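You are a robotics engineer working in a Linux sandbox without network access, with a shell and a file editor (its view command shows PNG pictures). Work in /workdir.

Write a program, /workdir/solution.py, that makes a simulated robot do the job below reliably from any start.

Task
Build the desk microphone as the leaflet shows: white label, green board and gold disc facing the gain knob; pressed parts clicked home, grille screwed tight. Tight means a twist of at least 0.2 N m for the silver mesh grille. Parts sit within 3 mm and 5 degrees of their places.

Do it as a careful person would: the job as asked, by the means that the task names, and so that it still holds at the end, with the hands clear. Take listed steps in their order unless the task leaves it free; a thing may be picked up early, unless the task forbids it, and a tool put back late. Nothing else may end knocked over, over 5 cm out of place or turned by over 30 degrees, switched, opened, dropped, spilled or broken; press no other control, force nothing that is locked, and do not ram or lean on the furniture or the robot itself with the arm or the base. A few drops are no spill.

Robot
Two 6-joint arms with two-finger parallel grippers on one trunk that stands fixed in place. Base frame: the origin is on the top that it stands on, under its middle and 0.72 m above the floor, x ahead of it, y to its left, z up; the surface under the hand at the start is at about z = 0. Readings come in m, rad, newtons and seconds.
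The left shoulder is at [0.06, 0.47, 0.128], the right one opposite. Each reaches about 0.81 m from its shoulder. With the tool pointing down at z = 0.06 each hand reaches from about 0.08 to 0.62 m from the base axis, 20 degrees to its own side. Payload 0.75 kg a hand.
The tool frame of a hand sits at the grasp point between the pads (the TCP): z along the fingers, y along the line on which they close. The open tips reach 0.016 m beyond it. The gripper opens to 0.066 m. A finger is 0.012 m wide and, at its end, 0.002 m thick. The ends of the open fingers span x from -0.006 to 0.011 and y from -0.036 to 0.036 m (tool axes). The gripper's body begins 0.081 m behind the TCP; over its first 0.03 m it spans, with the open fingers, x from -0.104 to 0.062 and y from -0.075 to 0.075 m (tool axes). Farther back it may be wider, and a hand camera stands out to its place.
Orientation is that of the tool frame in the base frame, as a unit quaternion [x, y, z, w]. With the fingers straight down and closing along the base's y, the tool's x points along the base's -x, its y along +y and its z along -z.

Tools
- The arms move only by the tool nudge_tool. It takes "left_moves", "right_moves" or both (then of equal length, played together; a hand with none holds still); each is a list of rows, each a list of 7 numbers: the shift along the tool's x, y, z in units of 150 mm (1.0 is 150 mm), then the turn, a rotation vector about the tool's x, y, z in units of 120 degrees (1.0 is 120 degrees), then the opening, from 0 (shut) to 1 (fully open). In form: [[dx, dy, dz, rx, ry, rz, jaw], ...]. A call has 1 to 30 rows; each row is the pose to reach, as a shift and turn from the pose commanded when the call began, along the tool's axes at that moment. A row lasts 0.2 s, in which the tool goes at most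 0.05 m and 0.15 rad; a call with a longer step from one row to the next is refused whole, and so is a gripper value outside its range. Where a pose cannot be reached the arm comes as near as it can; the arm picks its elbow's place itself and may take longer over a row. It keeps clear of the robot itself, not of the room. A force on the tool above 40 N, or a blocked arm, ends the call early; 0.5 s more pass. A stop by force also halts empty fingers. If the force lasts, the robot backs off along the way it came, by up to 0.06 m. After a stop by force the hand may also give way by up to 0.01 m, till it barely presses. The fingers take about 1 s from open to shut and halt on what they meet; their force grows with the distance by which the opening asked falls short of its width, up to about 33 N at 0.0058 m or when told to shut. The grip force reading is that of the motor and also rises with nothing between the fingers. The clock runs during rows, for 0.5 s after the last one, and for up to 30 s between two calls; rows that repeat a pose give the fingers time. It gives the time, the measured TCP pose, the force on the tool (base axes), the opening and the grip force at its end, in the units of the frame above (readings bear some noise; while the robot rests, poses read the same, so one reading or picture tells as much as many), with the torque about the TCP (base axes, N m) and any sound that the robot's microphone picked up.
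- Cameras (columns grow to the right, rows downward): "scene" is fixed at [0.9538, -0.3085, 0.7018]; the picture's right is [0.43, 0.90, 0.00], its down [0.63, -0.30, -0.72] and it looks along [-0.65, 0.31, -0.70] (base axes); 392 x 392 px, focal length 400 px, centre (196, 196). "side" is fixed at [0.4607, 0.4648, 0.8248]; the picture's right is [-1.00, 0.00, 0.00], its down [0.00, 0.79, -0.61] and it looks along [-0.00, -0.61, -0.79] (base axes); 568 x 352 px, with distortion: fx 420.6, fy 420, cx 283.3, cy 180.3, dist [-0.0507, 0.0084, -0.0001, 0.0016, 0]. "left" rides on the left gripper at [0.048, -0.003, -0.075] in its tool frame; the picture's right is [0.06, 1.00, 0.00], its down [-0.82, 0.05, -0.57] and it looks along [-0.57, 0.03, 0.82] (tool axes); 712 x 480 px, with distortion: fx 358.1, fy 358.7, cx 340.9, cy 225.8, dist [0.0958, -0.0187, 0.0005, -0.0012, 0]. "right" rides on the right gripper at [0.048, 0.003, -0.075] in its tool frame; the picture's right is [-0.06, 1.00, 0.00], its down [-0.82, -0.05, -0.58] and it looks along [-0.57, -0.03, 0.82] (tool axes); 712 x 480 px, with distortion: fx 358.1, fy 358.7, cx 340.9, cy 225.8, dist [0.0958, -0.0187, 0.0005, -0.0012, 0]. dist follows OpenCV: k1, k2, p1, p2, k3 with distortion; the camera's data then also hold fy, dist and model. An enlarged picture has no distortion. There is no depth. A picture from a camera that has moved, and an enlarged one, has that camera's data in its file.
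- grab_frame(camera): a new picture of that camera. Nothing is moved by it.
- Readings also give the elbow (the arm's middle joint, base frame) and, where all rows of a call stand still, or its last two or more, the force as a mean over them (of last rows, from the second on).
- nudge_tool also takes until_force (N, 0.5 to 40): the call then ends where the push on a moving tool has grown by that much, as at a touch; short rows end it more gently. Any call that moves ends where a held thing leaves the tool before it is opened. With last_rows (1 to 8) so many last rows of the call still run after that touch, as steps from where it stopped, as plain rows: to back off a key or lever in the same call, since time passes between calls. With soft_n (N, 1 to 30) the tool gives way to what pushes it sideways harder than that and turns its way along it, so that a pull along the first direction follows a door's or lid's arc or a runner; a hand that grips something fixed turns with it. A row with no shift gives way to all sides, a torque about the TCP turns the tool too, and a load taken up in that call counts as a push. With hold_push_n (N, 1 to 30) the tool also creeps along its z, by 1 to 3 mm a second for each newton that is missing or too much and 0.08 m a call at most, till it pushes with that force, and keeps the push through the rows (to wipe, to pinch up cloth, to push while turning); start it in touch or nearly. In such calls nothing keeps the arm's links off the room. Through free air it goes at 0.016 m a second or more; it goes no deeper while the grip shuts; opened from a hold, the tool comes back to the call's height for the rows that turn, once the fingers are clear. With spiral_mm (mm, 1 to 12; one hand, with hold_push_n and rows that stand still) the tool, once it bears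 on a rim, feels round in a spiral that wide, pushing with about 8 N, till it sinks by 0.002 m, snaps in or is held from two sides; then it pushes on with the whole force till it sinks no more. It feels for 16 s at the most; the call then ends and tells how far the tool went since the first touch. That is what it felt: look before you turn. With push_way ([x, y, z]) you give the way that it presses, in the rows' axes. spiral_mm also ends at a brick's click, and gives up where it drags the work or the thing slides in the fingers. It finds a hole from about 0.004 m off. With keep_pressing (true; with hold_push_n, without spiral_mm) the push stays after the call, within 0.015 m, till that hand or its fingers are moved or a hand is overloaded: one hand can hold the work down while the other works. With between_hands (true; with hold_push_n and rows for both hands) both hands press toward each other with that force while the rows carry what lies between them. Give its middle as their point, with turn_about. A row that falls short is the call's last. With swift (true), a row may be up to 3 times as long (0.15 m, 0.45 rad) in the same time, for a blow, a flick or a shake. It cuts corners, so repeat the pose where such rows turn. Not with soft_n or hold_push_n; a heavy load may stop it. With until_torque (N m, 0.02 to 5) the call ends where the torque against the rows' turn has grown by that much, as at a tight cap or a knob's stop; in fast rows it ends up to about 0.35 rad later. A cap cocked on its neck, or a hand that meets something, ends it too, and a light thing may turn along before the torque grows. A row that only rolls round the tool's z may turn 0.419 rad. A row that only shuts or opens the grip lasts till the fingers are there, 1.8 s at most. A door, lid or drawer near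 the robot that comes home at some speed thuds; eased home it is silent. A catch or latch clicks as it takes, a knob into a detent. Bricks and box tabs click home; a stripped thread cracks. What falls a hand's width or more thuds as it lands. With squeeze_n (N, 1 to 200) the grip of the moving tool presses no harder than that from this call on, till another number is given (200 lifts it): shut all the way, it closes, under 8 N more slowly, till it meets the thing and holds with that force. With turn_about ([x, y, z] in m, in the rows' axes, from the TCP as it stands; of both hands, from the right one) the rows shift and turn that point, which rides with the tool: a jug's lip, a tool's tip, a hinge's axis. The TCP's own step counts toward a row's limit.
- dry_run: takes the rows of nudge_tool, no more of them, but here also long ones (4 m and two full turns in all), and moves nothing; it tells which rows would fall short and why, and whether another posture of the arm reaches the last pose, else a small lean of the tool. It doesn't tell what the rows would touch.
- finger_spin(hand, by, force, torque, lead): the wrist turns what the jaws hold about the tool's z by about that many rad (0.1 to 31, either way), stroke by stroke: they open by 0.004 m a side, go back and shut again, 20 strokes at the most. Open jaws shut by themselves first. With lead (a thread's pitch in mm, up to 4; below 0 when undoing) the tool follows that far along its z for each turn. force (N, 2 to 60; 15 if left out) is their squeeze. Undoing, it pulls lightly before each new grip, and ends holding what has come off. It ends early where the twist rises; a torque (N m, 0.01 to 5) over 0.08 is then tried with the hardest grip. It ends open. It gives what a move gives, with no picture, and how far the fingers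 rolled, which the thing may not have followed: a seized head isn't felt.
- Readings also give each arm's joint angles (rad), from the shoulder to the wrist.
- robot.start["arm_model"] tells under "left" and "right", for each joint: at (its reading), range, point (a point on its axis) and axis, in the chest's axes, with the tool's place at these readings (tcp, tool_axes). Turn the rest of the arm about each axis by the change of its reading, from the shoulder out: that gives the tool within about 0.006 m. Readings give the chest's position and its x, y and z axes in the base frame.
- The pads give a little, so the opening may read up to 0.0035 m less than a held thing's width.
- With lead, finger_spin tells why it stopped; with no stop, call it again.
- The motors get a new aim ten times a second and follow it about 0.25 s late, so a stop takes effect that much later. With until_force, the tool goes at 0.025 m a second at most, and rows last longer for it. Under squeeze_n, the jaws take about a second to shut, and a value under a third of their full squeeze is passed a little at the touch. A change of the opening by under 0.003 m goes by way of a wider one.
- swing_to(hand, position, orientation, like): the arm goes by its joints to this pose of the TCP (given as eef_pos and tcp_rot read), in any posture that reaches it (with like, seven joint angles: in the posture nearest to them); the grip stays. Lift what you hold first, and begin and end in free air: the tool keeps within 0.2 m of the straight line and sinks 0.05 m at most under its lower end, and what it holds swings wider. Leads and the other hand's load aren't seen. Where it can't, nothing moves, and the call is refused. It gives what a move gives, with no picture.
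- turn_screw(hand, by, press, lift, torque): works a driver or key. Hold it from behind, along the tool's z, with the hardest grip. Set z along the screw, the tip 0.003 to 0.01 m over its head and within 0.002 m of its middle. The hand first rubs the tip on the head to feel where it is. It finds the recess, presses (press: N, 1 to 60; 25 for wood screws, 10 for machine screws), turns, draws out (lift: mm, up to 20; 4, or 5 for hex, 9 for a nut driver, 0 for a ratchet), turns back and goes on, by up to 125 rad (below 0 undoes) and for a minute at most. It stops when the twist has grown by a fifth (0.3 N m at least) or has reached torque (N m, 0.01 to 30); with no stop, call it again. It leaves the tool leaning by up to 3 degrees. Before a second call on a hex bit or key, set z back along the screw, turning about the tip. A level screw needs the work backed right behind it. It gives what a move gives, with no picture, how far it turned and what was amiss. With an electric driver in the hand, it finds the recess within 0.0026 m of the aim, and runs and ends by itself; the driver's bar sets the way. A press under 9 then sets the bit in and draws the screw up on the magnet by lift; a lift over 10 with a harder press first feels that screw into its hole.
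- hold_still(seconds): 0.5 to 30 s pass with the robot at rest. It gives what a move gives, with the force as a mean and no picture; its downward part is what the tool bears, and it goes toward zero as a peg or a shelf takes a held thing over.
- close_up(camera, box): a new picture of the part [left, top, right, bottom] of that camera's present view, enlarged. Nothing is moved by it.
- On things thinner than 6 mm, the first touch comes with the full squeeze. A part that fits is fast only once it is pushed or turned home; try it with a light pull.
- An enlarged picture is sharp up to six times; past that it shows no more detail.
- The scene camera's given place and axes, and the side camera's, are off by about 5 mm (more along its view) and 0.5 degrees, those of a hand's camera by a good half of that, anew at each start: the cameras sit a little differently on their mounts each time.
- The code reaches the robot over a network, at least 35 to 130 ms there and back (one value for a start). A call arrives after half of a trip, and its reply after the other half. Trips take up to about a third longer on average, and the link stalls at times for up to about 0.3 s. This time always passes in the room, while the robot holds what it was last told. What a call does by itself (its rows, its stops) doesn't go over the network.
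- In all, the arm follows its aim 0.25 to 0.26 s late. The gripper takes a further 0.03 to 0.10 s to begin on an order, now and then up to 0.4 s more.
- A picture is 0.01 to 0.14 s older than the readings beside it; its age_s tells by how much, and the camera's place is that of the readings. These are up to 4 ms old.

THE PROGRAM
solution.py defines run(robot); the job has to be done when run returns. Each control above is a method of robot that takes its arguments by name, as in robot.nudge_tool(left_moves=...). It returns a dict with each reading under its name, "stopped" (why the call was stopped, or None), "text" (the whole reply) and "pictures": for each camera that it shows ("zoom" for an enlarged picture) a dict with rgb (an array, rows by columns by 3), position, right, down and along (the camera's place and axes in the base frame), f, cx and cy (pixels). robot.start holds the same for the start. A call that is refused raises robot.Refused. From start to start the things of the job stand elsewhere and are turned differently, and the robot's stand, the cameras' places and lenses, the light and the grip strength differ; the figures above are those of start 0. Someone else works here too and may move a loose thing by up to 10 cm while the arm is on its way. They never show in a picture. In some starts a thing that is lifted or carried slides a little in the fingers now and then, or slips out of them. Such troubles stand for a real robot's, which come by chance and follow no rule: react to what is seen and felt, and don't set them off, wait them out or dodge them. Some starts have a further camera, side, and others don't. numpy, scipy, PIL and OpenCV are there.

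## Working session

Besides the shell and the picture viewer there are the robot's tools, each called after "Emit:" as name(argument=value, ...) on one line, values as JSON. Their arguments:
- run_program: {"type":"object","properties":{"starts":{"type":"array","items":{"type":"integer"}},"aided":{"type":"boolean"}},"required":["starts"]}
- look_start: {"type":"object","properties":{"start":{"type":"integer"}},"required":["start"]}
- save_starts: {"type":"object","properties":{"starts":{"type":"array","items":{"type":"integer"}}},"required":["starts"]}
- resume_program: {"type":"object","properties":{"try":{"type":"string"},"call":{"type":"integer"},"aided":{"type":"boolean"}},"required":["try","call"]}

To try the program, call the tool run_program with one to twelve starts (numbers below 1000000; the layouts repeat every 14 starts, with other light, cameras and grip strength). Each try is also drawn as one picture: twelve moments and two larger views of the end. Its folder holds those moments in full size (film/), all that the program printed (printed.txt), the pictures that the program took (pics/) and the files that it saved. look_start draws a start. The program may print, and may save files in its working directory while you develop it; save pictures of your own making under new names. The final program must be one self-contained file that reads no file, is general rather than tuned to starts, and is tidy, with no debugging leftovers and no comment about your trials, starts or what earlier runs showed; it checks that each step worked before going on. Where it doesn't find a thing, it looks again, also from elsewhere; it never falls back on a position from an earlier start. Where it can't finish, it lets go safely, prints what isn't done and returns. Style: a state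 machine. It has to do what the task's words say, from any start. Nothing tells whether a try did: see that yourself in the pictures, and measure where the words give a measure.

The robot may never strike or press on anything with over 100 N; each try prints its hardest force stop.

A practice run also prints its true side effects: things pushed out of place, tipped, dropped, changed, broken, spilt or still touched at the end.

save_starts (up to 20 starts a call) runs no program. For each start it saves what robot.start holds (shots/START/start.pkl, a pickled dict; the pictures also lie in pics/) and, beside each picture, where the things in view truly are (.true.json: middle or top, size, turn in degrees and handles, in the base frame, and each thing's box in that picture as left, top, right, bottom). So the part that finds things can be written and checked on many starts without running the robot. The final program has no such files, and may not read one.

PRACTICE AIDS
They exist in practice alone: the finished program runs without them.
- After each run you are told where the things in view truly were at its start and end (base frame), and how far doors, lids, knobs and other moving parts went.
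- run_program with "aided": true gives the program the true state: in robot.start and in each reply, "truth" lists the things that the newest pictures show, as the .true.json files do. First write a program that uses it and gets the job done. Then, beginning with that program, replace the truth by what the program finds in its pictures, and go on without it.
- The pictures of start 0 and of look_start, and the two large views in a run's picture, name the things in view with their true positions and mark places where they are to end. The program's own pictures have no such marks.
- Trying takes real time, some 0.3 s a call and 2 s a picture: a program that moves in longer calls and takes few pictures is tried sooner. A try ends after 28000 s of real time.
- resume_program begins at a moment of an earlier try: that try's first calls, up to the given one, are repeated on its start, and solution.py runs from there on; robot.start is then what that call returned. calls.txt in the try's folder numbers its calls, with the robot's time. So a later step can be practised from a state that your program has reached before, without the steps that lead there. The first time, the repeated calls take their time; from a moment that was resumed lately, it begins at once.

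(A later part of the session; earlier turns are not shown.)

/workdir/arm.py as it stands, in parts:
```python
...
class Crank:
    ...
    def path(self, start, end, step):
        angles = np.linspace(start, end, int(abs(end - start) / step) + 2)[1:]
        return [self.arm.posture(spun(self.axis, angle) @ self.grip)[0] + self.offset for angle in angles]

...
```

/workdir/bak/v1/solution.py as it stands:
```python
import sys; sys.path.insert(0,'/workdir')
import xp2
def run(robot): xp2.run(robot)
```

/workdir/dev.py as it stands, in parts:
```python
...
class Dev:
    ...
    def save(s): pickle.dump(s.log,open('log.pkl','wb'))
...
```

Emit:
run_program(starts=[124,125,126,127,128,129,130,131,132,133,134,135])

```text
start 124: the program ran to its end; ended at 813 s after 544 calls; force stops 0; side effects: none; picture: runs/054_start124/film.png
truly, at the start (base frame, m): microphone desk stand middle [0.369, -0.064, 0.037], turned 134.0 degrees; blue body tube middle [0.59, -0.177, 0.032], turned 134.0 degrees; gold trim ring middle [0.329, 0.093, 0.012], turned 134.0 degrees; red foam windscreen middle [0.263, 0.161, 0.036], turned 134.0 degrees; orange gain knob middle [0.517, -0.101, 0.014], turned 134.0 degrees; black shock mount middle [0.452, -0.178, 0.023], turned 134.0 degrees; microphone chassis middle [0.519, -0.246, 0.056], turned 134.0 degrees; gold microphone capsule middle [0.258, 0.023, 0.027], turned 134.0 degrees; silver mesh grille middle [0.191, 0.091, 0.036], turned 134.0 degrees; leaflet middle [0.146, -0.261, 0.133], turned 137.0 degrees; microphone kit board middle [0.398, -0.036, 0.004], turned 134.0 degrees
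truly, at the end (base frame, m): microphone desk stand middle [0.368, -0.066, 0.037], turned 132.0 degrees; blue body tube middle [0.368, -0.066, 0.124], turned -179.0 degrees; gold trim ring middle [0.368, -0.066, 0.154], turned -130.0 degrees; red foam windscreen middle [0.368, -0.066, 0.198], turned -4.0 degrees; orange gain knob middle [0.398, -0.039, 0.032], turned 143.0 degrees; black shock mount middle [0.368, -0.066, 0.073], turned 133.0 degrees; microphone chassis middle [0.368, -0.066, 0.126], turned 132.0 degrees; gold microphone capsule middle [0.368, -0.066, 0.187], turned 132.0 degrees; silver mesh grille middle [0.368, -0.066, 0.188], turned -23.0 degrees; orange t-shirt middle [0.573, -0.514, 0.028], its own corners (two of the hem, then the upper outer ends) [[0.684, -0.469, 0.002], [0.53, -0.476, 0.001], [0.558, -0.475, 0.017], [0.657, -0.544, 0.001]], the middle of its top edge [0.509, -0.546, 0.006], 21% lying open; leaflet middle [0.146, -0.261, 0.133], turned 137.0 degrees
The gain knob is 2.9 mm beside and 2.0 mm above its place, and leans 2.5 degrees.
The gain knob is in place.
Setback: the right arm was stopped on its way
The shock mount is 0.3 mm beside and 0.9 mm above its place, and leans 0.2 degrees.
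The shock mount is in place.
The chassis is 0.1 mm beside and 0.2 mm above its place, and leans 0.1 degrees.
The chassis is in place.
Setback: the right arm was stopped on its way
The body tube is 0.4 mm beside and -0.1 mm above its place, and leans 0.2 degrees.
The body tube is in place.
The trim ring is 0.2 mm beside and 0.0 mm above its place, and leans 0.2 degrees.
The trim ring is in place.
The capsule is 0.1 mm beside and 0.7 mm above its place, and leans 0.7 degrees.
The capsule is in place.
Setback: the right arm was stopped on its way
The mesh grille is 0.0 mm beside and 3.1 mm above its place, and leans 1.1 degrees.
The twist reads 0.44 N m.
The mesh grille is 1.2 mm beside and -1.1 mm above its place, and leans 0.2 degrees.
The mesh grille is in place.
The foam windscreen is 0.6 mm beside and 0.9 mm above its place, and leans 1.2 degrees.
The foam windscreen is in place.
The microphone is built.

start 125: the program ran to its end; ended at 636 s after 420 calls; force stops 0; side effects: none; picture: runs/054_start125/film.png
truly, at the start (base frame, m): microphone desk stand middle [0.274, -0.014, 0.037], turned 48.0 degrees; blue body tube middle [0.174, -0.241, 0.032], turned 48.0 degrees; gold trim ring middle [0.427, 0.035, 0.012], turned 48.0 degrees; red foam windscreen middle [0.492, 0.105, 0.036], turned 48.0 degrees; orange gain knob middle [0.245, -0.164, 0.014], turned 48.0 degrees; black shock mount middle [0.165, -0.104, 0.023], turned 48.0 degrees; microphone chassis middle [0.101, -0.174, 0.056], turned 48.0 degrees; gold microphone capsule middle [0.354, 0.103, 0.027], turned 48.0 degrees; silver mesh grille middle [0.418, 0.173, 0.036], turned 48.0 degrees; leaflet middle [0.153, 0.237, 0.133], turned 48.0 degrees; microphone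 kit board middle [0.303, -0.041, 0.004], turned 48.0 degrees; folded purple t-shirt middle [0.502, 0.461, 0.031], turned 46.0 degrees
truly, at the end (base frame, m): microphone desk stand middle [0.275, -0.013, 0.037], turned 47.0 degrees; blue body tube middle [0.275, -0.012, 0.124], turned -87.0 degrees; gold trim ring middle [0.274, -0.013, 0.154], turned 48.0 degrees; red foam windscreen middle [0.274, -0.013, 0.198], turned 21.0 degrees; orange gain knob middle [0.304, -0.04, 0.032], turned -57.0 degrees; black shock mount middle [0.275, -0.013, 0.073], turned 48.0 degrees; microphone chassis middle [0.275, -0.013, 0.126], turned 46.0 degrees; gold microphone capsule middle [0.275, -0.013, 0.187], turned 49.0 degrees; silver mesh grille middle [0.275, -0.013, 0.188], turned -67.0 degrees; folded purple t-shirt middle [0.502, 0.461, 0.031], turned 46.0 degrees; folded purple t-shirt middle [0.503, 0.453, 0.01], turned 44.0 degrees; leaflet middle [0.153, 0.237, 0.133], turned 48.0 degrees
The gain knob is 1.4 mm beside and 1.2 mm above its place, and leans 1.4 degrees.
The gain knob is in place.
The shock mount is 0.4 mm beside and 0.9 mm above its place, and leans 0.2 degrees.
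The shock mount is in place.
The chassis is 0.1 mm beside and 0.3 mm above its place, and leans 0.2 degrees.
The chassis is in place.
The body tube is 0.6 mm beside and -0.1 mm above its place, and leans 0.1 degrees.
The body tube is in place.
The trim ring is 1.0 mm beside and 0.4 mm above its place, and leans 0.1 degrees.
The trim ring is in place.
The capsule is 0.8 mm beside and -0.1 mm above its place, and leans 0.6 degrees.
The capsule is in place.
The mesh grille is 1.0 mm beside and 2.2 mm above its place, and leans 0.7 degrees.
The twist reads 0.46 N m.
The mesh grille is 0.8 mm beside and -0.4 mm above its place, and leans 0.3 degrees.
The mesh grille is in place.
The foam windscreen is 0.4 mm beside and 0.1 mm above its place, and leans 1.0 degrees.
The foam windscreen is in place.
The microphone is built.

start 126: the program ran to its end; ended at 709 s after 541 calls; force stops 0; side effects: none; picture: runs/054_start126/film.png
truly, at the start (base frame, m): microphone desk stand middle [0.36, -0.074, 0.037], turned 136.0 degrees; blue body tube middle [0.584, -0.18, 0.032], turned 136.0 degrees; gold trim ring middle [0.315, 0.081, 0.012], turned 136.0 degrees; red foam windscreen middle [0.247, 0.148, 0.036], turned 136.0 degrees; orange gain knob middle [0.509, -0.107, 0.014], turned 136.0 degrees; black shock mount middle [0.446, -0.186, 0.023], turned 136.0 degrees; microphone chassis middle [0.514, -0.252, 0.056], turned 136.0 degrees; gold microphone capsule middle [0.246, 0.01, 0.027], turned 136.0 degrees; silver mesh grille middle [0.178, 0.076, 0.036], turned 136.0 degrees; leaflet middle [0.199, -0.284, 0.133], turned 129.0 degrees; microphone kit board middle [0.388, -0.045, 0.004], turned 136.0 degrees
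truly, at the end (base frame, m): microphone desk stand middle [0.363, -0.081, 0.037], turned 127.0 degrees; blue body tube middle [0.362, -0.081, 0.124], turned 158.0 degrees; gold trim ring middle [0.362, -0.081, 0.154], turned -176.0 degrees; red foam windscreen middle [0.362, -0.082, 0.198], turned 14.0 degrees; orange gain knob middle [0.394, -0.057, 0.032], turned 147.0 degrees; black shock mount middle [0.363, -0.081, 0.073], turned 127.0 degrees; microphone chassis middle [0.363, -0.081, 0.126], turned 128.0 degrees; gold microphone capsule middle [0.363, -0.081, 0.187], turned 129.0 degrees; silver mesh grille middle [0.363, -0.081, 0.188], turned 63.0 degrees; leaflet middle [0.199, -0.284, 0.133], turned 129.0 degrees; orange t-shirt middle [0.573, -0.514, 0.028], its own corners (two of the hem, then the upper outer ends) [[0.684, -0.469, 0.002], [0.53, -0.476, 0.001], [0.558, -0.475, 0.017], [0.657, -0.544, 0.001]], the middle of its top edge [0.509, -0.546, 0.006], 21% lying open
The gain knob is 0.8 mm beside and 0.4 mm above its place, and leans 0.8 degrees.
The gain knob is in place.
The shock mount is 0.4 mm beside and 0.8 mm above its place, and leans 0.1 degrees.
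The shock mount is in place.
Setback: the chassis has shifted
The chassis is 0.0 mm beside and 0.3 mm above its place, and leans 0.1 degrees.
The chassis is in place.
The body tube is 0.5 mm beside and -0.2 mm above its place, and leans 0.3 degrees.
The body tube is in place.
Setback: the camera has lost the trim ring
Setback: the trim ring has shifted
Setback: the left arm was stopped on its way
Setback: the left arm was stopped on its way
The trim ring is 0.5 mm beside and 0.1 mm above its place, and leans 0.6 degrees.
The trim ring is in place.
The capsule is 0.7 mm beside and -0.0 mm above its place, and leans 0.2 degrees.
The capsule is in place.
Setback: the mesh grille has shifted
The mesh grille is 1.0 mm beside and 2.4 mm above its place, and leans 0.6 degrees.
The twist reads 0.47 N m.
The mesh grille is 1.1 mm beside and -1.1 mm above its place, and leans 0.4 degrees.
The mesh grille is in place.
Setback: the foam windscreen doesn't slide down
The foam windscreen is 0.5 mm beside and 2.2 mm above its place, and leans 0.4 degrees.
The foam windscreen is in place.
The microphone is built.

start 127: the program ran to its end; ended at 641 s after 437 calls; force stops 0; side effects: none; picture: runs/054_start127/film.png
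truly, at the start (base frame, m): microphone desk stand middle [0.366, 0.064, 0.037], turned 46.0 degrees; blue body tube middle [0.26, -0.16, 0.032], turned 46.0 degrees; gold trim ring middle [0.521, 0.108, 0.012], turned 46.0 degrees; red foam windscreen middle [0.588, 0.176, 0.036], turned 46.0 degrees; orange gain knob middle [0.333, -0.085, 0.014], turned 46.0 degrees; black shock mount middle [0.254, -0.022, 0.023], turned 46.0 degrees; microphone chassis middle [0.188, -0.09, 0.056], turned 46.0 degrees; gold microphone capsule middle [0.45, 0.178, 0.027], turned 46.0 degrees; silver mesh grille middle [0.516, 0.246, 0.036], turned 46.0 degrees; leaflet middle [0.188, 0.296, 0.133], turned 44.0 degrees; microphone kit board middle [0.395, 0.036, 0.004], turned 46.0 degrees
truly, at the end (base frame, m): microphone desk stand middle [0.366, 0.064, 0.037], turned 45.0 degrees; blue body tube middle [0.366, 0.064, 0.124], turned 172.0 degrees; gold trim ring middle [0.367, 0.064, 0.154], turned 28.0 degrees; red foam windscreen middle [0.367, 0.063, 0.198], turned 61.0 degrees; orange gain knob middle [0.395, 0.035, 0.032], turned -11.0 degrees; black shock mount middle [0.366, 0.064, 0.073], turned 46.0 degrees; microphone chassis middle [0.366, 0.064, 0.126], turned 46.0 degrees; gold microphone capsule middle [0.366, 0.064, 0.187], turned 45.0 degrees; silver mesh grille middle [0.366, 0.064, 0.188], turned 89.0 degrees; leaflet middle [0.188, 0.296, 0.133], turned 44.0 degrees; folded purple t-shirt middle [0.573, 0.532, 0.031], turned 46.0 degrees; folded purple t-shirt middle [0.574, 0.523, 0.01], turned 44.0 degrees
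The gain knob is 1.2 mm beside and 0.8 mm above its place, and leans 1.1 degrees.
The gain knob is in place.
The shock mount is 0.5 mm beside and 0.9 mm above its place, and leans 0.1 degrees.
The shock mount is in place.
The chassis is 0.0 mm beside and 0.1 mm above its place, and leans 0.1 degrees.
The chassis is in place.
The body tube is 0.3 mm beside and -0.1 mm above its place, and leans 0.2 degrees.
The body tube is in place.
The trim ring is 0.4 mm beside and 0.2 mm above its place, and leans 0.1 degrees.
The trim ring is in place.
The capsule is 0.4 mm beside and 0.5 mm above its place, and leans 0.7 degrees.
The capsule is in place.
Setback: the mesh grille isn't where it was
The mesh grille is 0.9 mm beside and 1.8 mm above its place, and leans 0.7 degrees.
The twist reads 0.51 N m.
The mesh grille is 0.9 mm beside and -1.2 mm above its place, and leans 0.3 degrees.
The mesh grille is in place.
The foam windscreen is 0.3 mm beside and 0.3 mm above its place, and leans 0.5 degrees.
The foam windscreen is in place.
The microphone is built.

start 128: the program ran to its end; ended at 645 s after 397 calls; force stops 0; side effects: none; picture: runs/054_start128/film.png
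truly, at the start (base frame, m): microphone desk stand middle [0.361, -0.073, 0.037], turned 135.0 degrees; blue body tube middle [0.584, -0.182, 0.032], turned 135.0 degrees; gold trim ring middle [0.318, 0.082, 0.012], turned 135.0 degrees; red foam windscreen middle [0.25, 0.149, 0.036], turned 135.0 degrees; orange gain knob middle [0.509, -0.108, 0.014], turned 135.0 degrees; black shock mount middle [0.446, -0.186, 0.023], turned 135.0 degrees; microphone chassis middle [0.513, -0.253, 0.056], turned 135.0 degrees; gold microphone capsule middle [0.247, 0.011, 0.027], turned 135.0 degrees; silver mesh grille middle [0.18, 0.078, 0.036], turned 135.0 degrees; leaflet middle [0.218, -0.3, 0.133], turned 138.0 degrees; microphone kit board middle [0.389, -0.045, 0.004], turned 135.0 degrees
truly, at the end (base frame, m): microphone desk stand middle [0.36, -0.074, 0.037], turned 135.0 degrees; blue body tube middle [0.36, -0.075, 0.124], turned 172.0 degrees; gold trim ring middle [0.359, -0.075, 0.154], turned -131.0 degrees; red foam windscreen middle [0.36, -0.075, 0.198], turned -100.0 degrees; orange gain knob middle [0.388, -0.046, 0.032], turned 147.0 degrees; black shock mount middle [0.36, -0.074, 0.073], turned 136.0 degrees; microphone chassis middle [0.36, -0.074, 0.126], turned 135.0 degrees; gold microphone capsule middle [0.36, -0.074, 0.187], turned 135.0 degrees; silver mesh grille middle [0.36, -0.074, 0.188], turned 66.0 degrees; leaflet middle [0.218, -0.3, 0.133], turned 138.0 degrees; orange t-shirt middle [0.573, -0.514, 0.028], its own corners (two of the hem, then the upper outer ends) [[0.684, -0.469, 0.002], [0.53, -0.476, 0.001], [0.558, -0.475, 0.017], [0.657, -0.544, 0.001]], the middle of its top edge [0.509, -0.546, 0.006], 21%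 lying open
The gain knob is 0.4 mm beside and 0.1 mm above its place, and leans 1.7 degrees.
The gain knob is in place.
The shock mount is 0.4 mm beside and 0.9 mm above its place, and leans 0.1 degrees.
The shock mount is in place.
The chassis is 0.1 mm beside and 0.5 mm above its place, and leans 0.1 degrees.
The chassis is in place.
The body tube is 0.4 mm beside and -0.2 mm above its place, and leans 0.3 degrees.
The body tube is in place.
The trim ring is 0.5 mm beside and 0.1 mm above its place, and leans 0.3 degrees.
The trim ring is in place.
The capsule is 0.7 mm beside and 0.4 mm above its place, and leans 0.4 degrees.
The capsule is in place.
The mesh grille is 1.1 mm beside and 2.7 mm above its place, and leans 0.6 degrees.
The twist reads 0.45 N m.
The mesh grille is 1.4 mm beside and -1.0 mm above its place, and leans 0.1 degrees.
The mesh grille is in place.
The foam windscreen is 0.5 mm beside and 1.0 mm above its place, and leans 1.0 degrees.
The foam windscreen is in place.
The microphone is built.

start 129: the program ran to its end; ended at 570 s after 384 calls; force stops 0; side effects: none; picture: runs/054_start129/film.png
truly, at the start (base frame, m): microphone desk stand middle [0.368, -0.073, 0.037], turned 132.0 degrees; blue body tube middle [0.585, -0.194, 0.032], turned 132.0 degrees; gold trim ring middle [0.333, 0.084, 0.012], turned 132.0 degrees; red foam windscreen middle [0.269, 0.155, 0.036], turned 132.0 degrees; orange gain knob middle [0.514, -0.116, 0.014], turned 132.0 degrees; black shock mount middle [0.447, -0.19, 0.023], turned 132.0 degrees; microphone chassis middle [0.511, -0.261, 0.056], turned 132.0 degrees; gold microphone capsule middle [0.259, 0.017, 0.027], turned 132.0 degrees; silver mesh grille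 middle [0.195, 0.087, 0.036], turned 132.0 degrees; leaflet middle [0.166, -0.277, 0.133], turned 144.0 degrees; microphone kit board middle [0.397, -0.046, 0.004], turned 132.0 degrees; orange t-shirt middle [0.573, -0.514, 0.028], its own corners (two of the hem, then the upper outer ends) [[0.684, -0.469, 0.002], [0.53, -0.476, 0.001], [0.558, -0.475, 0.017], [0.657, -0.544, 0.001]], the middle of its top edge [0.509, -0.546, 0.006], 21% lying open
truly, at the end (base frame, m): microphone desk stand middle [0.368, -0.076, 0.037], turned 130.0 degrees; blue body tube middle [0.367, -0.077, 0.124], turned 166.0 degrees; gold trim ring middle [0.368, -0.076, 0.154], turned -139.0 degrees; red foam windscreen middle [0.368, -0.077, 0.198], turned 3.0 degrees; orange gain knob middle [0.398, -0.051, 0.032], turned 145.0 degrees; black shock mount middle [0.368, -0.076, 0.073], turned 130.0 degrees; microphone chassis middle [0.368, -0.076, 0.126], turned 129.0 degrees; gold microphone capsule middle [0.368, -0.076, 0.187], turned 130.0 degrees; silver mesh grille middle [0.368, -0.076, 0.188], turned 58.0 degrees; leaflet middle [0.166, -0.277, 0.133], turned 144.0 degrees; orange t-shirt middle [0.573, -0.514, 0.028], its own corners (two of the hem, then the upper outer ends) [[0.684, -0.469, 0.002], [0.53, -0.476, 0.001], [0.558, -0.475, 0.017], [0.657, -0.544, 0.001]], the middle of its top edge [0.509, -0.546, 0.006], 21% lying open
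The gain knob is 0.6 mm beside and 0.3 mm above its place, and leans 1.1 degrees.
The gain knob is in place.
The shock mount is 0.4 mm beside and 0.9 mm above its place, and leans 0.1 degrees.
The shock mount is in place.
The chassis is 0.1 mm beside and 0.3 mm above its place, and leans 0.1 degrees.
The chassis is in place.
The body tube is 0.5 mm beside and -0.1 mm above its place, and leans 0.1 degrees.
The body tube is in place.
The trim ring is 0.5 mm beside and 0.3 mm above its place, and leans 0.3 degrees.
The trim ring is in place.
The capsule is 0.0 mm beside and 0.8 mm above its place, and leans 0.6 degrees.
The capsule is in place.
The mesh grille is 0.9 mm beside and 2.2 mm above its place, and leans 0.1 degrees.
The twist reads 0.43 N m.
The mesh grille is 1.0 mm beside and -1.2 mm above its place, and leans 0.3 degrees.
The mesh grille is in place.
The foam windscreen is 0.3 mm beside and 0.8 mm above its place, and leans 0.8 degrees.
The foam windscreen is in place.
The microphone is built.

start 130: the simulator could not run this start; take another

start 131: the program ran to its end; ended at 621 s after 405 calls; force stops 0; side effects: none; picture: runs/054_start131/film.png
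truly, at the start (base frame, m): microphone desk stand middle [0.352, -0.055, 0.037], turned 134.0 degrees; blue body tube middle [0.573, -0.167, 0.032], turned 134.0 degrees; gold trim ring middle [0.312, 0.101, 0.012], turned 134.0 degrees; red foam windscreen middle [0.245, 0.169, 0.036], turned 134.0 degrees; orange gain knob middle [0.5, -0.092, 0.014], turned 134.0 degrees; black shock mount middle [0.436, -0.169, 0.023], turned 134.0 degrees; microphone chassis middle [0.502, -0.237, 0.056], turned 134.0 degrees; gold microphone capsule middle [0.24, 0.031, 0.027], turned 134.0 degrees; silver mesh grille middle [0.174, 0.099, 0.036], turned 134.0 degrees; microphone kit board middle [0.381, -0.027, 0.004], turned 134.0 degrees; leaflet middle [0.199, -0.311, 0.133], turned 147.0 degrees
truly, at the end (base frame, m): microphone desk stand middle [0.353, -0.062, 0.037], turned 128.0 degrees; blue body tube middle [0.354, -0.062, 0.124], turned 168.0 degrees; gold trim ring middle [0.354, -0.062, 0.154], turned -123.0 degrees; red foam windscreen middle [0.353, -0.062, 0.198], turned -83.0 degrees; orange gain knob middle [0.385, -0.038, 0.032], turned 140.0 degrees; black shock mount middle [0.353, -0.062, 0.073], turned 126.0 degrees; microphone chassis middle [0.353, -0.062, 0.126], turned 128.0 degrees; gold microphone capsule middle [0.353, -0.062, 0.187], turned 129.0 degrees; silver mesh grille middle [0.353, -0.062, 0.188], turned 74.0 degrees; leaflet middle [0.199, -0.311, 0.133], turned 147.0 degrees; orange t-shirt middle [0.573, -0.514, 0.028], its own corners (two of the hem, then the upper outer ends) [[0.684, -0.469, 0.002], [0.53, -0.476, 0.001], [0.558, -0.475, 0.017], [0.657, -0.544, 0.001]], the middle of its top edge [0.509, -0.546, 0.006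], 21% lying open
The gain knob is 3.1 mm beside and 2.3 mm above its place, and leans 3.3 degrees.
The gain knob is in place.
The shock mount is 0.4 mm beside and 1.0 mm above its place, and leans 0.2 degrees.
The shock mount is in place.
The chassis is 0.1 mm beside and 0.5 mm above its place, and leans 0.2 degrees.
The chassis is in place.
The body tube is 0.5 mm beside and -0.2 mm above its place, and leans 0.3 degrees.
The body tube is in place.
The trim ring is 0.8 mm beside and 0.3 mm above its place, and leans 0.1 degrees.
The trim ring is in place.
The capsule is 0.2 mm beside and -0.2 mm above its place, and leans 0.2 degrees.
The capsule is in place.
The mesh grille is 0.7 mm beside and 2.0 mm above its place, and leans 0.9 degrees.
The twist reads 0.43 N m.
The mesh grille is 0.8 mm beside and -1.1 mm above its place, and leans 0.6 degrees.
The mesh grille is in place.
Setback: the foam windscreen doesn't slide down
The foam windscreen is 1.4 mm beside and 1.1 mm above its place, and leans 1.6 degrees.
The foam windscreen is in place.
The microphone is built.

start 132: the program ran to its end; ended at 618 s after 412 calls; force stops 0; side effects: none; picture: runs/054_start132/film.png
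truly, at the start (base frame, m): microphone desk stand middle [0.293, 0.001, 0.037], turned 44.0 degrees; blue body tube middle [0.18, -0.22, 0.032], turned 44.0 degrees; gold trim ring middle [0.449, 0.041, 0.012], turned 44.0 degrees; red foam windscreen middle [0.518, 0.107, 0.036], turned 44.0 degrees; orange gain knob middle [0.255, -0.147, 0.014], turned 44.0 degrees; black shock mount middle [0.179, -0.082, 0.023], turned 44.0 degrees; microphone chassis middle [0.11, -0.148, 0.056], turned 44.0 degrees; gold microphone capsule middle [0.38, 0.113, 0.027], turned 44.0 degrees; silver mesh grille middle [0.448, 0.179, 0.036], turned 44.0 degrees; leaflet middle [0.165, 0.273, 0.133], turned 38.0 degrees; microphone kit board middle [0.321, -0.028, 0.004], turned 44.0 degrees; folded purple t-shirt middle [0.502, 0.461, 0.031], turned 46.0 degrees; folded purple t-shirt middle [0.503, 0.453, 0.01], turned 44.0 degrees
truly, at the end (base frame, m): microphone desk stand middle [0.294, 0.001, 0.037], turned 44.0 degrees; blue body tube middle [0.294, 0.002, 0.124], turned -170.0 degrees; gold trim ring middle [0.294, 0.002, 0.154], turned 47.0 degrees; red foam windscreen middle [0.294, 0.001, 0.198], turned 62.0 degrees; orange gain knob middle [0.322, -0.027, 0.032], turned -63.0 degrees; black shock mount middle [0.294, 0.001, 0.073], turned 44.0 degrees; microphone chassis middle [0.294, 0.001, 0.126], turned 44.0 degrees; gold microphone capsule middle [0.294, 0.001, 0.187], turned 46.0 degrees; silver mesh grille middle [0.294, 0.001, 0.188], turned -69.0 degrees; folded purple t-shirt middle [0.502, 0.461, 0.031], turned 46.0 degrees; teal t-shirt middle [0.341, 0.633, 0.028], its own corners (two of the hem, then the upper outer ends) [[0.296, 0.744,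 0.002], [0.303, 0.589, 0.001], [0.302, 0.618, 0.017], [0.371, 0.717, 0.001]], the middle of its top edge [0.374, 0.568, 0.006], 21% lying open; folded purple t-shirt middle [0.503, 0.453, 0.01], turned 44.0 degrees; leaflet middle [0.165, 0.273, 0.133], turned 38.0 degrees
The gain knob is 1.5 mm beside and 1.2 mm above its place, and leans 1.6 degrees.
The gain knob is in place.
The shock mount is 0.3 mm beside and 0.8 mm above its place, and leans 0.2 degrees.
The shock mount is in place.
The chassis is 0.0 mm beside and 0.4 mm above its place, and leans 0.2 degrees.
The chassis is in place.
The body tube is 0.6 mm beside and -0.2 mm above its place, and leans 0.1 degrees.
The body tube is in place.
The trim ring is 0.1 mm beside and 0.3 mm above its place, and leans 0.2 degrees.
The trim ring is in place.
The capsule is 0.5 mm beside and 0.4 mm above its place, and leans 0.6 degrees.
The capsule is in place.
The mesh grille is 0.6 mm beside and 2.7 mm above its place, and leans 0.5 degrees.
The twist reads 0.43 N m.
The mesh grille is 0.4 mm beside and -0.6 mm above its place, and leans 0.3 degrees.
The mesh grille is in place.
Setback: the foam windscreen doesn't slide down
The foam windscreen is 0.6 mm beside and 0.9 mm above its place, and leans 0.7 degrees.
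The foam windscreen is in place.
The microphone is built.

start 133: the program ran to its end; ended at 611 s after 389 calls; force stops 0; side effects: none; picture: runs/054_start133/film.png
truly, at the start (base frame, m): microphone desk stand middle [0.374, -0.068, 0.037], turned 134.0 degrees; blue body tube middle [0.595, -0.181, 0.032], turned 134.0 degrees; gold trim ring middle [0.334, 0.088, 0.012], turned 134.0 degrees; red foam windscreen middle [0.268, 0.156, 0.036], turned 134.0 degrees; orange gain knob middle [0.522, -0.106, 0.014], turned 134.0 degrees; black shock mount middle [0.457, -0.183, 0.023], turned 134.0 degrees; microphone chassis middle [0.523, -0.251, 0.056], turned 134.0 degrees; gold microphone capsule middle [0.262, 0.018, 0.027], turned 134.0 degrees; silver mesh grille middle [0.196, 0.087, 0.036], turned 134.0 degrees; leaflet middle [0.187, -0.266, 0.133], turned 139.0 degrees; microphone kit board middle [0.402, -0.04, 0.004], turned 134.0 degrees
truly, at the end (base frame, m): microphone desk stand middle [0.373, -0.069, 0.037], turned 133.0 degrees; blue body tube middle [0.373, -0.069, 0.124], turned 152.0 degrees; gold trim ring middle [0.373, -0.07, 0.154], turned -132.0 degrees; red foam windscreen middle [0.374, -0.069, 0.198], turned 7.0 degrees; orange gain knob middle [0.403, -0.042, 0.032], turned 145.0 degrees; black shock mount middle [0.373, -0.069, 0.073], turned 133.0 degrees; microphone chassis middle [0.373, -0.069, 0.126], turned 132.0 degrees; gold microphone capsule middle [0.373, -0.069, 0.187], turned 133.0 degrees; silver mesh grille middle [0.373, -0.069, 0.188], turned 50.0 degrees; leaflet middle [0.187, -0.266, 0.133], turned 139.0 degrees; orange t-shirt middle [0.573, -0.514, 0.028], its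 own corners (two of the hem, then the upper outer ends) [[0.684, -0.469, 0.002], [0.53, -0.476, 0.001], [0.558, -0.475, 0.017], [0.657, -0.544, 0.001]], the middle of its top edge [0.509, -0.546, 0.006], 21% lying open
The gain knob is 0.6 mm beside and 0.3 mm above its place, and leans 0.8 degrees.
The gain knob is in place.
The shock mount is 0.5 mm beside and 0.9 mm above its place, and leans 0.2 degrees.
The shock mount is in place.
The chassis is 0.1 mm beside and 0.4 mm above its place, and leans 0.1 degrees.
The chassis is in place.
The body tube is 0.7 mm beside and -0.1 mm above its place, and leans 0.0 degrees.
The body tube is in place.
The trim ring is 0.3 mm beside and 0.1 mm above its place, and leans 0.1 degrees.
The trim ring is in place.
The capsule is 0.3 mm beside and 0.8 mm above its place, and leans 0.6 degrees.
The capsule is in place.
The mesh grille is 0.9 mm beside and 2.7 mm above its place, and leans 0.6 degrees.
The twist reads 0.44 N m.
The mesh grille is 1.0 mm beside and -1.0 mm above its place, and leans 0.2 degrees.
The mesh grille is in place.
Setback: the foam windscreen doesn't slide down
The foam windscreen is 1.0 mm beside and 0.6 mm above its place, and leans 0.9 degrees.
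The foam windscreen is in place.
The microphone is built.

start 134: the program ran to its end; ended at 609 s after 371 calls; force stops 0; side effects: none; picture: runs/054_start134/film.png
truly, at the start (base frame, m): microphone desk stand middle [0.364, -0.072, 0.037], turned 134.0 degrees; blue body tube middle [0.586, -0.185, 0.032], turned 134.0 degrees; gold trim ring middle [0.324, 0.084, 0.012], turned 134.0 degrees; red foam windscreen middle [0.257, 0.152, 0.036], turned 134.0 degrees; orange gain knob middle [0.512, -0.109, 0.014], turned 134.0 degrees; black shock mount middle [0.448, -0.186, 0.023], turned 134.0 degrees; microphone chassis middle [0.514, -0.254, 0.056], turned 134.0 degrees; gold microphone capsule middle [0.252, 0.014, 0.027], turned 134.0 degrees; silver mesh grille middle [0.186, 0.082, 0.036], turned 134.0 degrees; leaflet middle [0.166, -0.277, 0.133], turned 149.0 degrees; microphone kit board middle [0.393, -0.044, 0.004], turned 134.0 degrees
truly, at the end (base frame, m): microphone desk stand middle [0.364, -0.072, 0.037], turned 134.0 degrees; blue body tube middle [0.364, -0.073, 0.124], turned 62.0 degrees; gold trim ring middle [0.364, -0.072, 0.154], turned -133.0 degrees; red foam windscreen middle [0.364, -0.073, 0.198], turned -100.0 degrees; orange gain knob middle [0.393, -0.045, 0.032], turned 146.0 degrees; black shock mount middle [0.364, -0.072, 0.073], turned 134.0 degrees; microphone chassis middle [0.364, -0.072, 0.126], turned 134.0 degrees; gold microphone capsule middle [0.364, -0.072, 0.187], turned 134.0 degrees; silver mesh grille middle [0.364, -0.072, 0.188], turned 69.0 degrees; orange t-shirt middle [0.573, -0.514, 0.028], its own corners (two of the hem, then the upper outer ends)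 [[0.684, -0.469, 0.002], [0.53, -0.476, 0.001], [0.558, -0.475, 0.017], [0.657, -0.544, 0.001]], the middle of its top edge [0.509, -0.546, 0.006], 21% lying open; leaflet middle [0.166, -0.277, 0.133], turned 149.0 degrees
The gain knob is 0.5 mm beside and 0.3 mm above its place, and leans 1.5 degrees.
The gain knob is in place.
The shock mount is 0.4 mm beside and 0.9 mm above its place, and leans 0.1 degrees.
The shock mount is in place.
The chassis is 0.0 mm beside and 0.2 mm above its place, and leans 0.1 degrees.
The chassis is in place.
The body tube is 0.6 mm beside and -0.1 mm above its place, and leans 0.1 degrees.
The body tube is in place.
The trim ring is 0.8 mm beside and 0.1 mm above its place, and leans 0.5 degrees.
The trim ring is in place.
The capsule is 0.6 mm beside and 0.6 mm above its place, and leans 0.7 degrees.
The capsule is in place.
The mesh grille is 1.1 mm beside and 2.2 mm above its place, and leans 0.9 degrees.
The twist reads 0.48 N m.
The mesh grille is 1.3 mm beside and -1.5 mm above its place, and leans 0.4 degrees.
The mesh grille is in place.
The foam windscreen is 0.2 mm beside and 1.3 mm above its place, and leans 0.4 degrees.
The foam windscreen is in place.
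The microphone is built.

start 135: the program ran to its end; ended at 661 s after 433 calls; force stops 0; side effects: none; picture: runs/054_start135/film.png
truly, at the start (base frame, m): microphone desk stand middle [0.298, 0.011, 0.037], turned 45.0 degrees; blue body tube middle [0.187, -0.211, 0.032], turned 45.0 degrees; gold trim ring middle [0.453, 0.053, 0.012], turned 45.0 degrees; red foam windscreen middle [0.521, 0.12, 0.036], turned 45.0 degrees; orange gain knob middle [0.262, -0.137, 0.014], turned 45.0 degrees; black shock mount middle [0.184, -0.073, 0.023], turned 45.0 degrees; microphone chassis middle [0.117, -0.14, 0.056], turned 45.0 degrees; gold microphone capsule middle [0.383, 0.124, 0.027], turned 45.0 degrees; silver mesh grille middle [0.45, 0.191, 0.036], turned 45.0 degrees; leaflet middle [0.171, 0.262, 0.133], turned 32.0 degrees; microphone kit board middle [0.326, -0.017, 0.004], turned 45.0 degrees; folded purple t-shirt middle [0.502, 0.461, 0.031], turned 46.0 degrees; folded purple t-shirt middle [0.503, 0.453, 0.01], turned 44.0 degrees
truly, at the end (base frame, m): microphone desk stand middle [0.298, 0.01, 0.037], turned 44.0 degrees; blue body tube middle [0.297, 0.01, 0.124], turned -109.0 degrees; gold trim ring middle [0.297, 0.01, 0.154], turned 45.0 degrees; red foam windscreen middle [0.298, 0.01, 0.198], turned 9.0 degrees; orange gain knob middle [0.326, -0.018, 0.032], turned -58.0 degrees; black shock mount middle [0.298, 0.01, 0.073], turned 45.0 degrees; microphone chassis middle [0.298, 0.01, 0.126], turned 45.0 degrees; gold microphone capsule middle [0.298, 0.01, 0.187], turned 46.0 degrees; silver mesh grille middle [0.298, 0.01, 0.188], turned -54.0 degrees; folded purple t-shirt middle [0.502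, 0.461, 0.031], turned 46.0 degrees; teal t-shirt middle [0.341, 0.633, 0.028], its own corners (two of the hem, then the upper outer ends) [[0.296, 0.744, 0.002], [0.303, 0.59, 0.001], [0.302, 0.618, 0.017], [0.371, 0.717, 0.001]], the middle of its top edge [0.373, 0.569, 0.006], 21% lying open; folded purple t-shirt middle [0.503, 0.453, 0.01], turned 44.0 degrees; leaflet middle [0.171, 0.262, 0.133], turned 32.0 degrees
The gain knob is 1.5 mm beside and 1.3 mm above its place, and leans 1.6 degrees.
The gain knob is in place.
The shock mount is 0.2 mm beside and 1.0 mm above its place, and leans 0.1 degrees.
The shock mount is in place.
The chassis is 0.1 mm beside and 0.3 mm above its place, and leans 0.3 degrees.
The chassis is in place.
The body tube is 0.4 mm beside and -0.3 mm above its place, and leans 0.4 degrees.
The body tube is in place.
The trim ring is 0.5 mm beside and -0.0 mm above its place, and leans 0.2 degrees.
The trim ring is in place.
The capsule is 0.7 mm beside and -0.3 mm above its place, and leans 0.3 degrees.
The capsule is in place.
The mesh grille is 0.6 mm beside and 2.8 mm above its place, and leans 0.5 degrees.
The twist reads 0.51 N m.
The mesh grille is 0.9 mm beside and -0.6 mm above its place, and leans 0.6 degrees.
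The mesh grille is in place.
The foam windscreen is 0.5 mm beside and 0.8 mm above its place, and leans 0.4 degrees.
The foam windscreen is in place.
The microphone is built.
```

View /workdir/runs/054_start126/film.png

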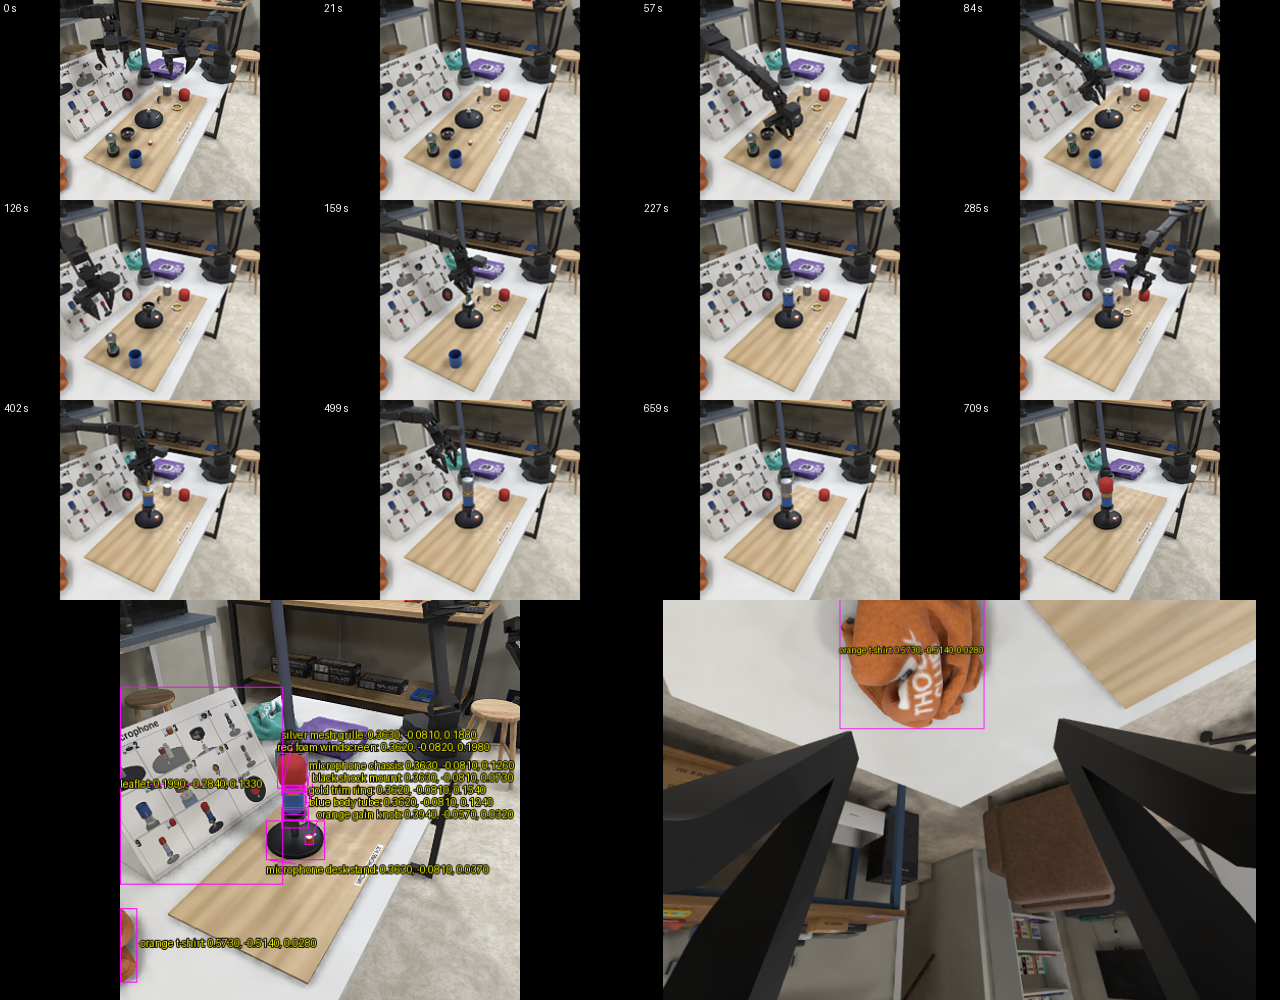

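```bash
cd /workdir && mkdir -p bak/v8 && cp solution.py bak/v8/solution.py; ls runs/054_start126 runs/054_start126/film; head -5 runs/054_start126/calls.txt; ls runs/054_start126/pics | wc -l
```

```text
runs/054_start126:
calls.txt
film
film.png
pics
printed.txt
solution.py

runs/054_start126/film:
00_0s.png
01_21s.png
02_57s.png
03_84s.png
04_126s.png
05_159s.png
06_227s.png
07_285s.png
08_402s.png
09_499s.png
10_659s.png
11_709s.png
1 5.5 s nudge_tool
2 9.8 s nudge_tool
3 9.8 s close_up
4 10.4 s close_up
5 10.4 s close_up
542
```

```bash
cd /workdir && tail -62 runs/054_start126/calls.txt | tr '\n' ';'; echo; ls runs/054_start126/pics | tail -60 | tr '\n' ' '; cat mont.py; cat t46.py | head -40
```

```text
480 587.1 s nudge_tool;481 591.2 s nudge_tool;482 595.4 s nudge_tool;483 596.9 s nudge_tool;484 605.9 s nudge_tool;485 612.5 s nudge_tool;486 613.4 s nudge_tool;487 614.8 s nudge_tool;488 619.2 s nudge_tool;489 623.1 s nudge_tool;490 624.7 s nudge_tool;491 632.0 s nudge_tool;492 634.7 s nudge_tool;493 635.8 s nudge_tool;494 637.0 s nudge_tool;495 638.1 s nudge_tool;496 639.3 s nudge_tool;497 640.5 s nudge_tool;498 641.6 s nudge_tool;499 642.8 s nudge_tool;500 644.0 s nudge_tool;501 644.9 s nudge_tool;502 646.2 s nudge_tool;503 648.2 s nudge_tool;504 650.2 s nudge_tool;505 653.6 s nudge_tool;506 653.6 s close_up;507 654.0 s close_up;508 659.2 s nudge_tool;509 664.6 s nudge_tool;510 664.7 s close_up;511 666.9 s nudge_tool;512 667.0 s close_up;513 668.9 s nudge_tool;514 668.9 s close_up;515 670.0 s nudge_tool;516 671.2 s nudge_tool;517 672.0 s nudge_tool;518 672.7 s nudge_tool;519 672.7 s close_up;520 674.2 s nudge_tool;521 676.2 s nudge_tool;522 676.2 s close_up;523 682.5 s nudge_tool;524 684.4 s nudge_tool;525 684.5 s close_up;526 684.8 s close_up;527 688.0 s nudge_tool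;528 688.1 s close_up;529 690.5 s nudge_tool;530 690.5 s close_up;531 692.7 s nudge_tool;532 692.8 s close_up;533 695.2 s nudge_tool;534 695.2 s close_up;535 697.0 s nudge_tool;536 698.4 s nudge_tool;537 700.7 s nudge_tool;538 703.1 s nudge_tool;539 703.1 s close_up;540 703.5 s close_up;541 709.0 s nudge_tool;
463_zoom.json 463_zoom.png 465_zoom.json 465_zoom.png 470_zoom.json 470_zoom.png 475_zoom.json 475_zoom.png 477_zoom.json 477_zoom.png 479_zoom.json 479_zoom.png 481_zoom.json 481_zoom.png 483_zoom.json 483_zoom.png 485_zoom.json 485_zoom.png 490_zoom.json 490_zoom.png 491_zoom.json 491_zoom.png 494_zoom.json 494_zoom.png 496_zoom.json 496_zoom.png 498_zoom.json 498_zoom.png 502_zoom.json 502_zoom.png 554_zoom.json 554_zoom.png 555_zoom.json 555_zoom.png 559_zoom.json 559_zoom.png 561_zoom.json 561_zoom.png 563_zoom.json 563_zoom.png 568_zoom.json 568_zoom.png 571_zoom.json 571_zoom.png 574_zoom.json 574_zoom.png 575_zoom.json 575_zoom.png 577_zoom.json 577_zoom.png 579_zoom.json 579_zoom.png 581_zoom.json 581_zoom.png 584_zoom.json 584_zoom.png 589_zoom.json 589_zoom.png 590_zoom.json 590_zoom.png import sys, glob
from PIL import Image, ImageDraw
def mont(fs, cols, out='pics/m.png', scale=1.0, label=True):
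    ims=[Image.open(f).convert('RGB') for f in fs]
    w=int(max(i.width for i in ims)*scale); h=int(max(i.height for i in ims)*scale)
    W=Image.new('RGB',(w*cols,h*((len(ims)+cols-1)//cols)))
    for i,im in enumerate(ims):
        im=im.resize((int(im.width*scale),int(im.height*scale)),Image.LANCZOS)
        if label: ImageDraw.Draw(im).text((3,3),fs[i].split('/')[-1],fill=(255,0,255))
        W.paste(im,(w*(i%cols),h*(i//cols)))
    W.save(out)
if __name__=='__main__':
    mont(sys.argv[3:], int(sys.argv[1]), scale=float(sys.argv[2]))
import glob,json,sys
from t30 import *
from PIL import Image
from shapes_dev import draw
np.set_printoptions(linewidth=220,suppress=True,precision=2)
def load(run,num,b,side,width=.066):
    d=json.load(open('runs/%s/pics/%03d_zoom.json'%(run,num))); rgb=np.array(Image.open('runs/%s/pics/%03d_zoom.png'%(run,num)).convert('RGB'))
    T=camera_pose(d); arm=b.rig.arms[side]; tool=T@inverse(arm.read_mount)
    return Picture(rgb,T,d['f'],(d['cx']-.5,d['cy']-.5),shifted(fingers(width),tool))
if __name__=='__main__':
  b,_=world(0); ims=[]
  wide=load('047_start112',78,b,'right'); wood=np.median(wide.smooth[:60,100:600].reshape(-1,3)+8,axis=0); print('wood',wood)
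  tot=np.zeros(24)
  for n in (119,122,126):
    P=load('047_start112',n,b,'right'); view=(P,hue_maps(P,wood))
    ray=P.rays(np.array([[356.,240.]]))[0]; near=P.eye+ray*(0.023-P.eye[2])/ray[2]
    m,T=b.fit_fallen(view,'mount',near); print(n,'merit %.2f'%m,T[:3,3]/MM,'yaw %.0f lean %.0f'%(yaw_of(T)/DEG,lean_of(T)/DEG))
    poses,sc=facings(*view,KIT['mount'].body,spun(T,-yaw_of(T))); tot+=sc
    ev=np.array([front_evidence(*view,KIT['mount'].body,p) for p in poses])
    print(' yaw',np.array([yaw_of(p)/DEG for p in poses]).round()); print(' sc ',sc); print(' ev ',ev); print(' tot',tot, tot.argmax()*15)
    im=draw(P,[(KIT['mount'].body,poses[sc.argmax()],(0,255,0))]); ims.append(np.c_[im.transpose(2,0,1),np.repeat(view[1][HUES['silver']][None]*255,3,0)].transpose(1,2,0)[::-1,::-1])
  Image.fromarray(np.concatenate(ims).astype(np.uint8)).resize((1068,1080)).save('pics/m.png')
```

```bash
cd /workdir && cat > m2.py <<'EOF'
import sys,glob,os
from PIL import Image, ImageDraw
def m(fs,cols,scale):
    ims=[Image.open(f).convert('RGB').rotate(180) for f in fs]
    w=int(712*scale); h=int(481*scale)
    W=Image.new('RGB',(w*cols,h*((len(ims)+cols-1)//cols)))
    for i,im in enumerate(ims):
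        im=im.resize((w,h),Image.LANCZOS); ImageDraw.Draw(im).text((3,3),fs[i].split('/')[1][-3:]+' '+fs[i].split('/')[-1],fill=(255,0,255)); W.paste(im,(w*(i%cols),h*(i//cols)))
    W.save('pics/m.png')
if __name__=='__main__':
    fs=[]
    for a in sys.argv[3:]:
        run,lo,hi=a.split(':'); al=sorted(glob.glob('runs/%s/pics/*_zoom.png'%run),key=lambda f:int(os.path.basename(f).split('_')[0])); fs+=al[int(lo):int(hi) if hi else None]
    m(fs,int(sys.argv[1]),float(sys.argv[2]))
EOF
python3 m2.py 4 0.5 054_start126:-8: 054_start131:-8:
```

```text
(no output)
```

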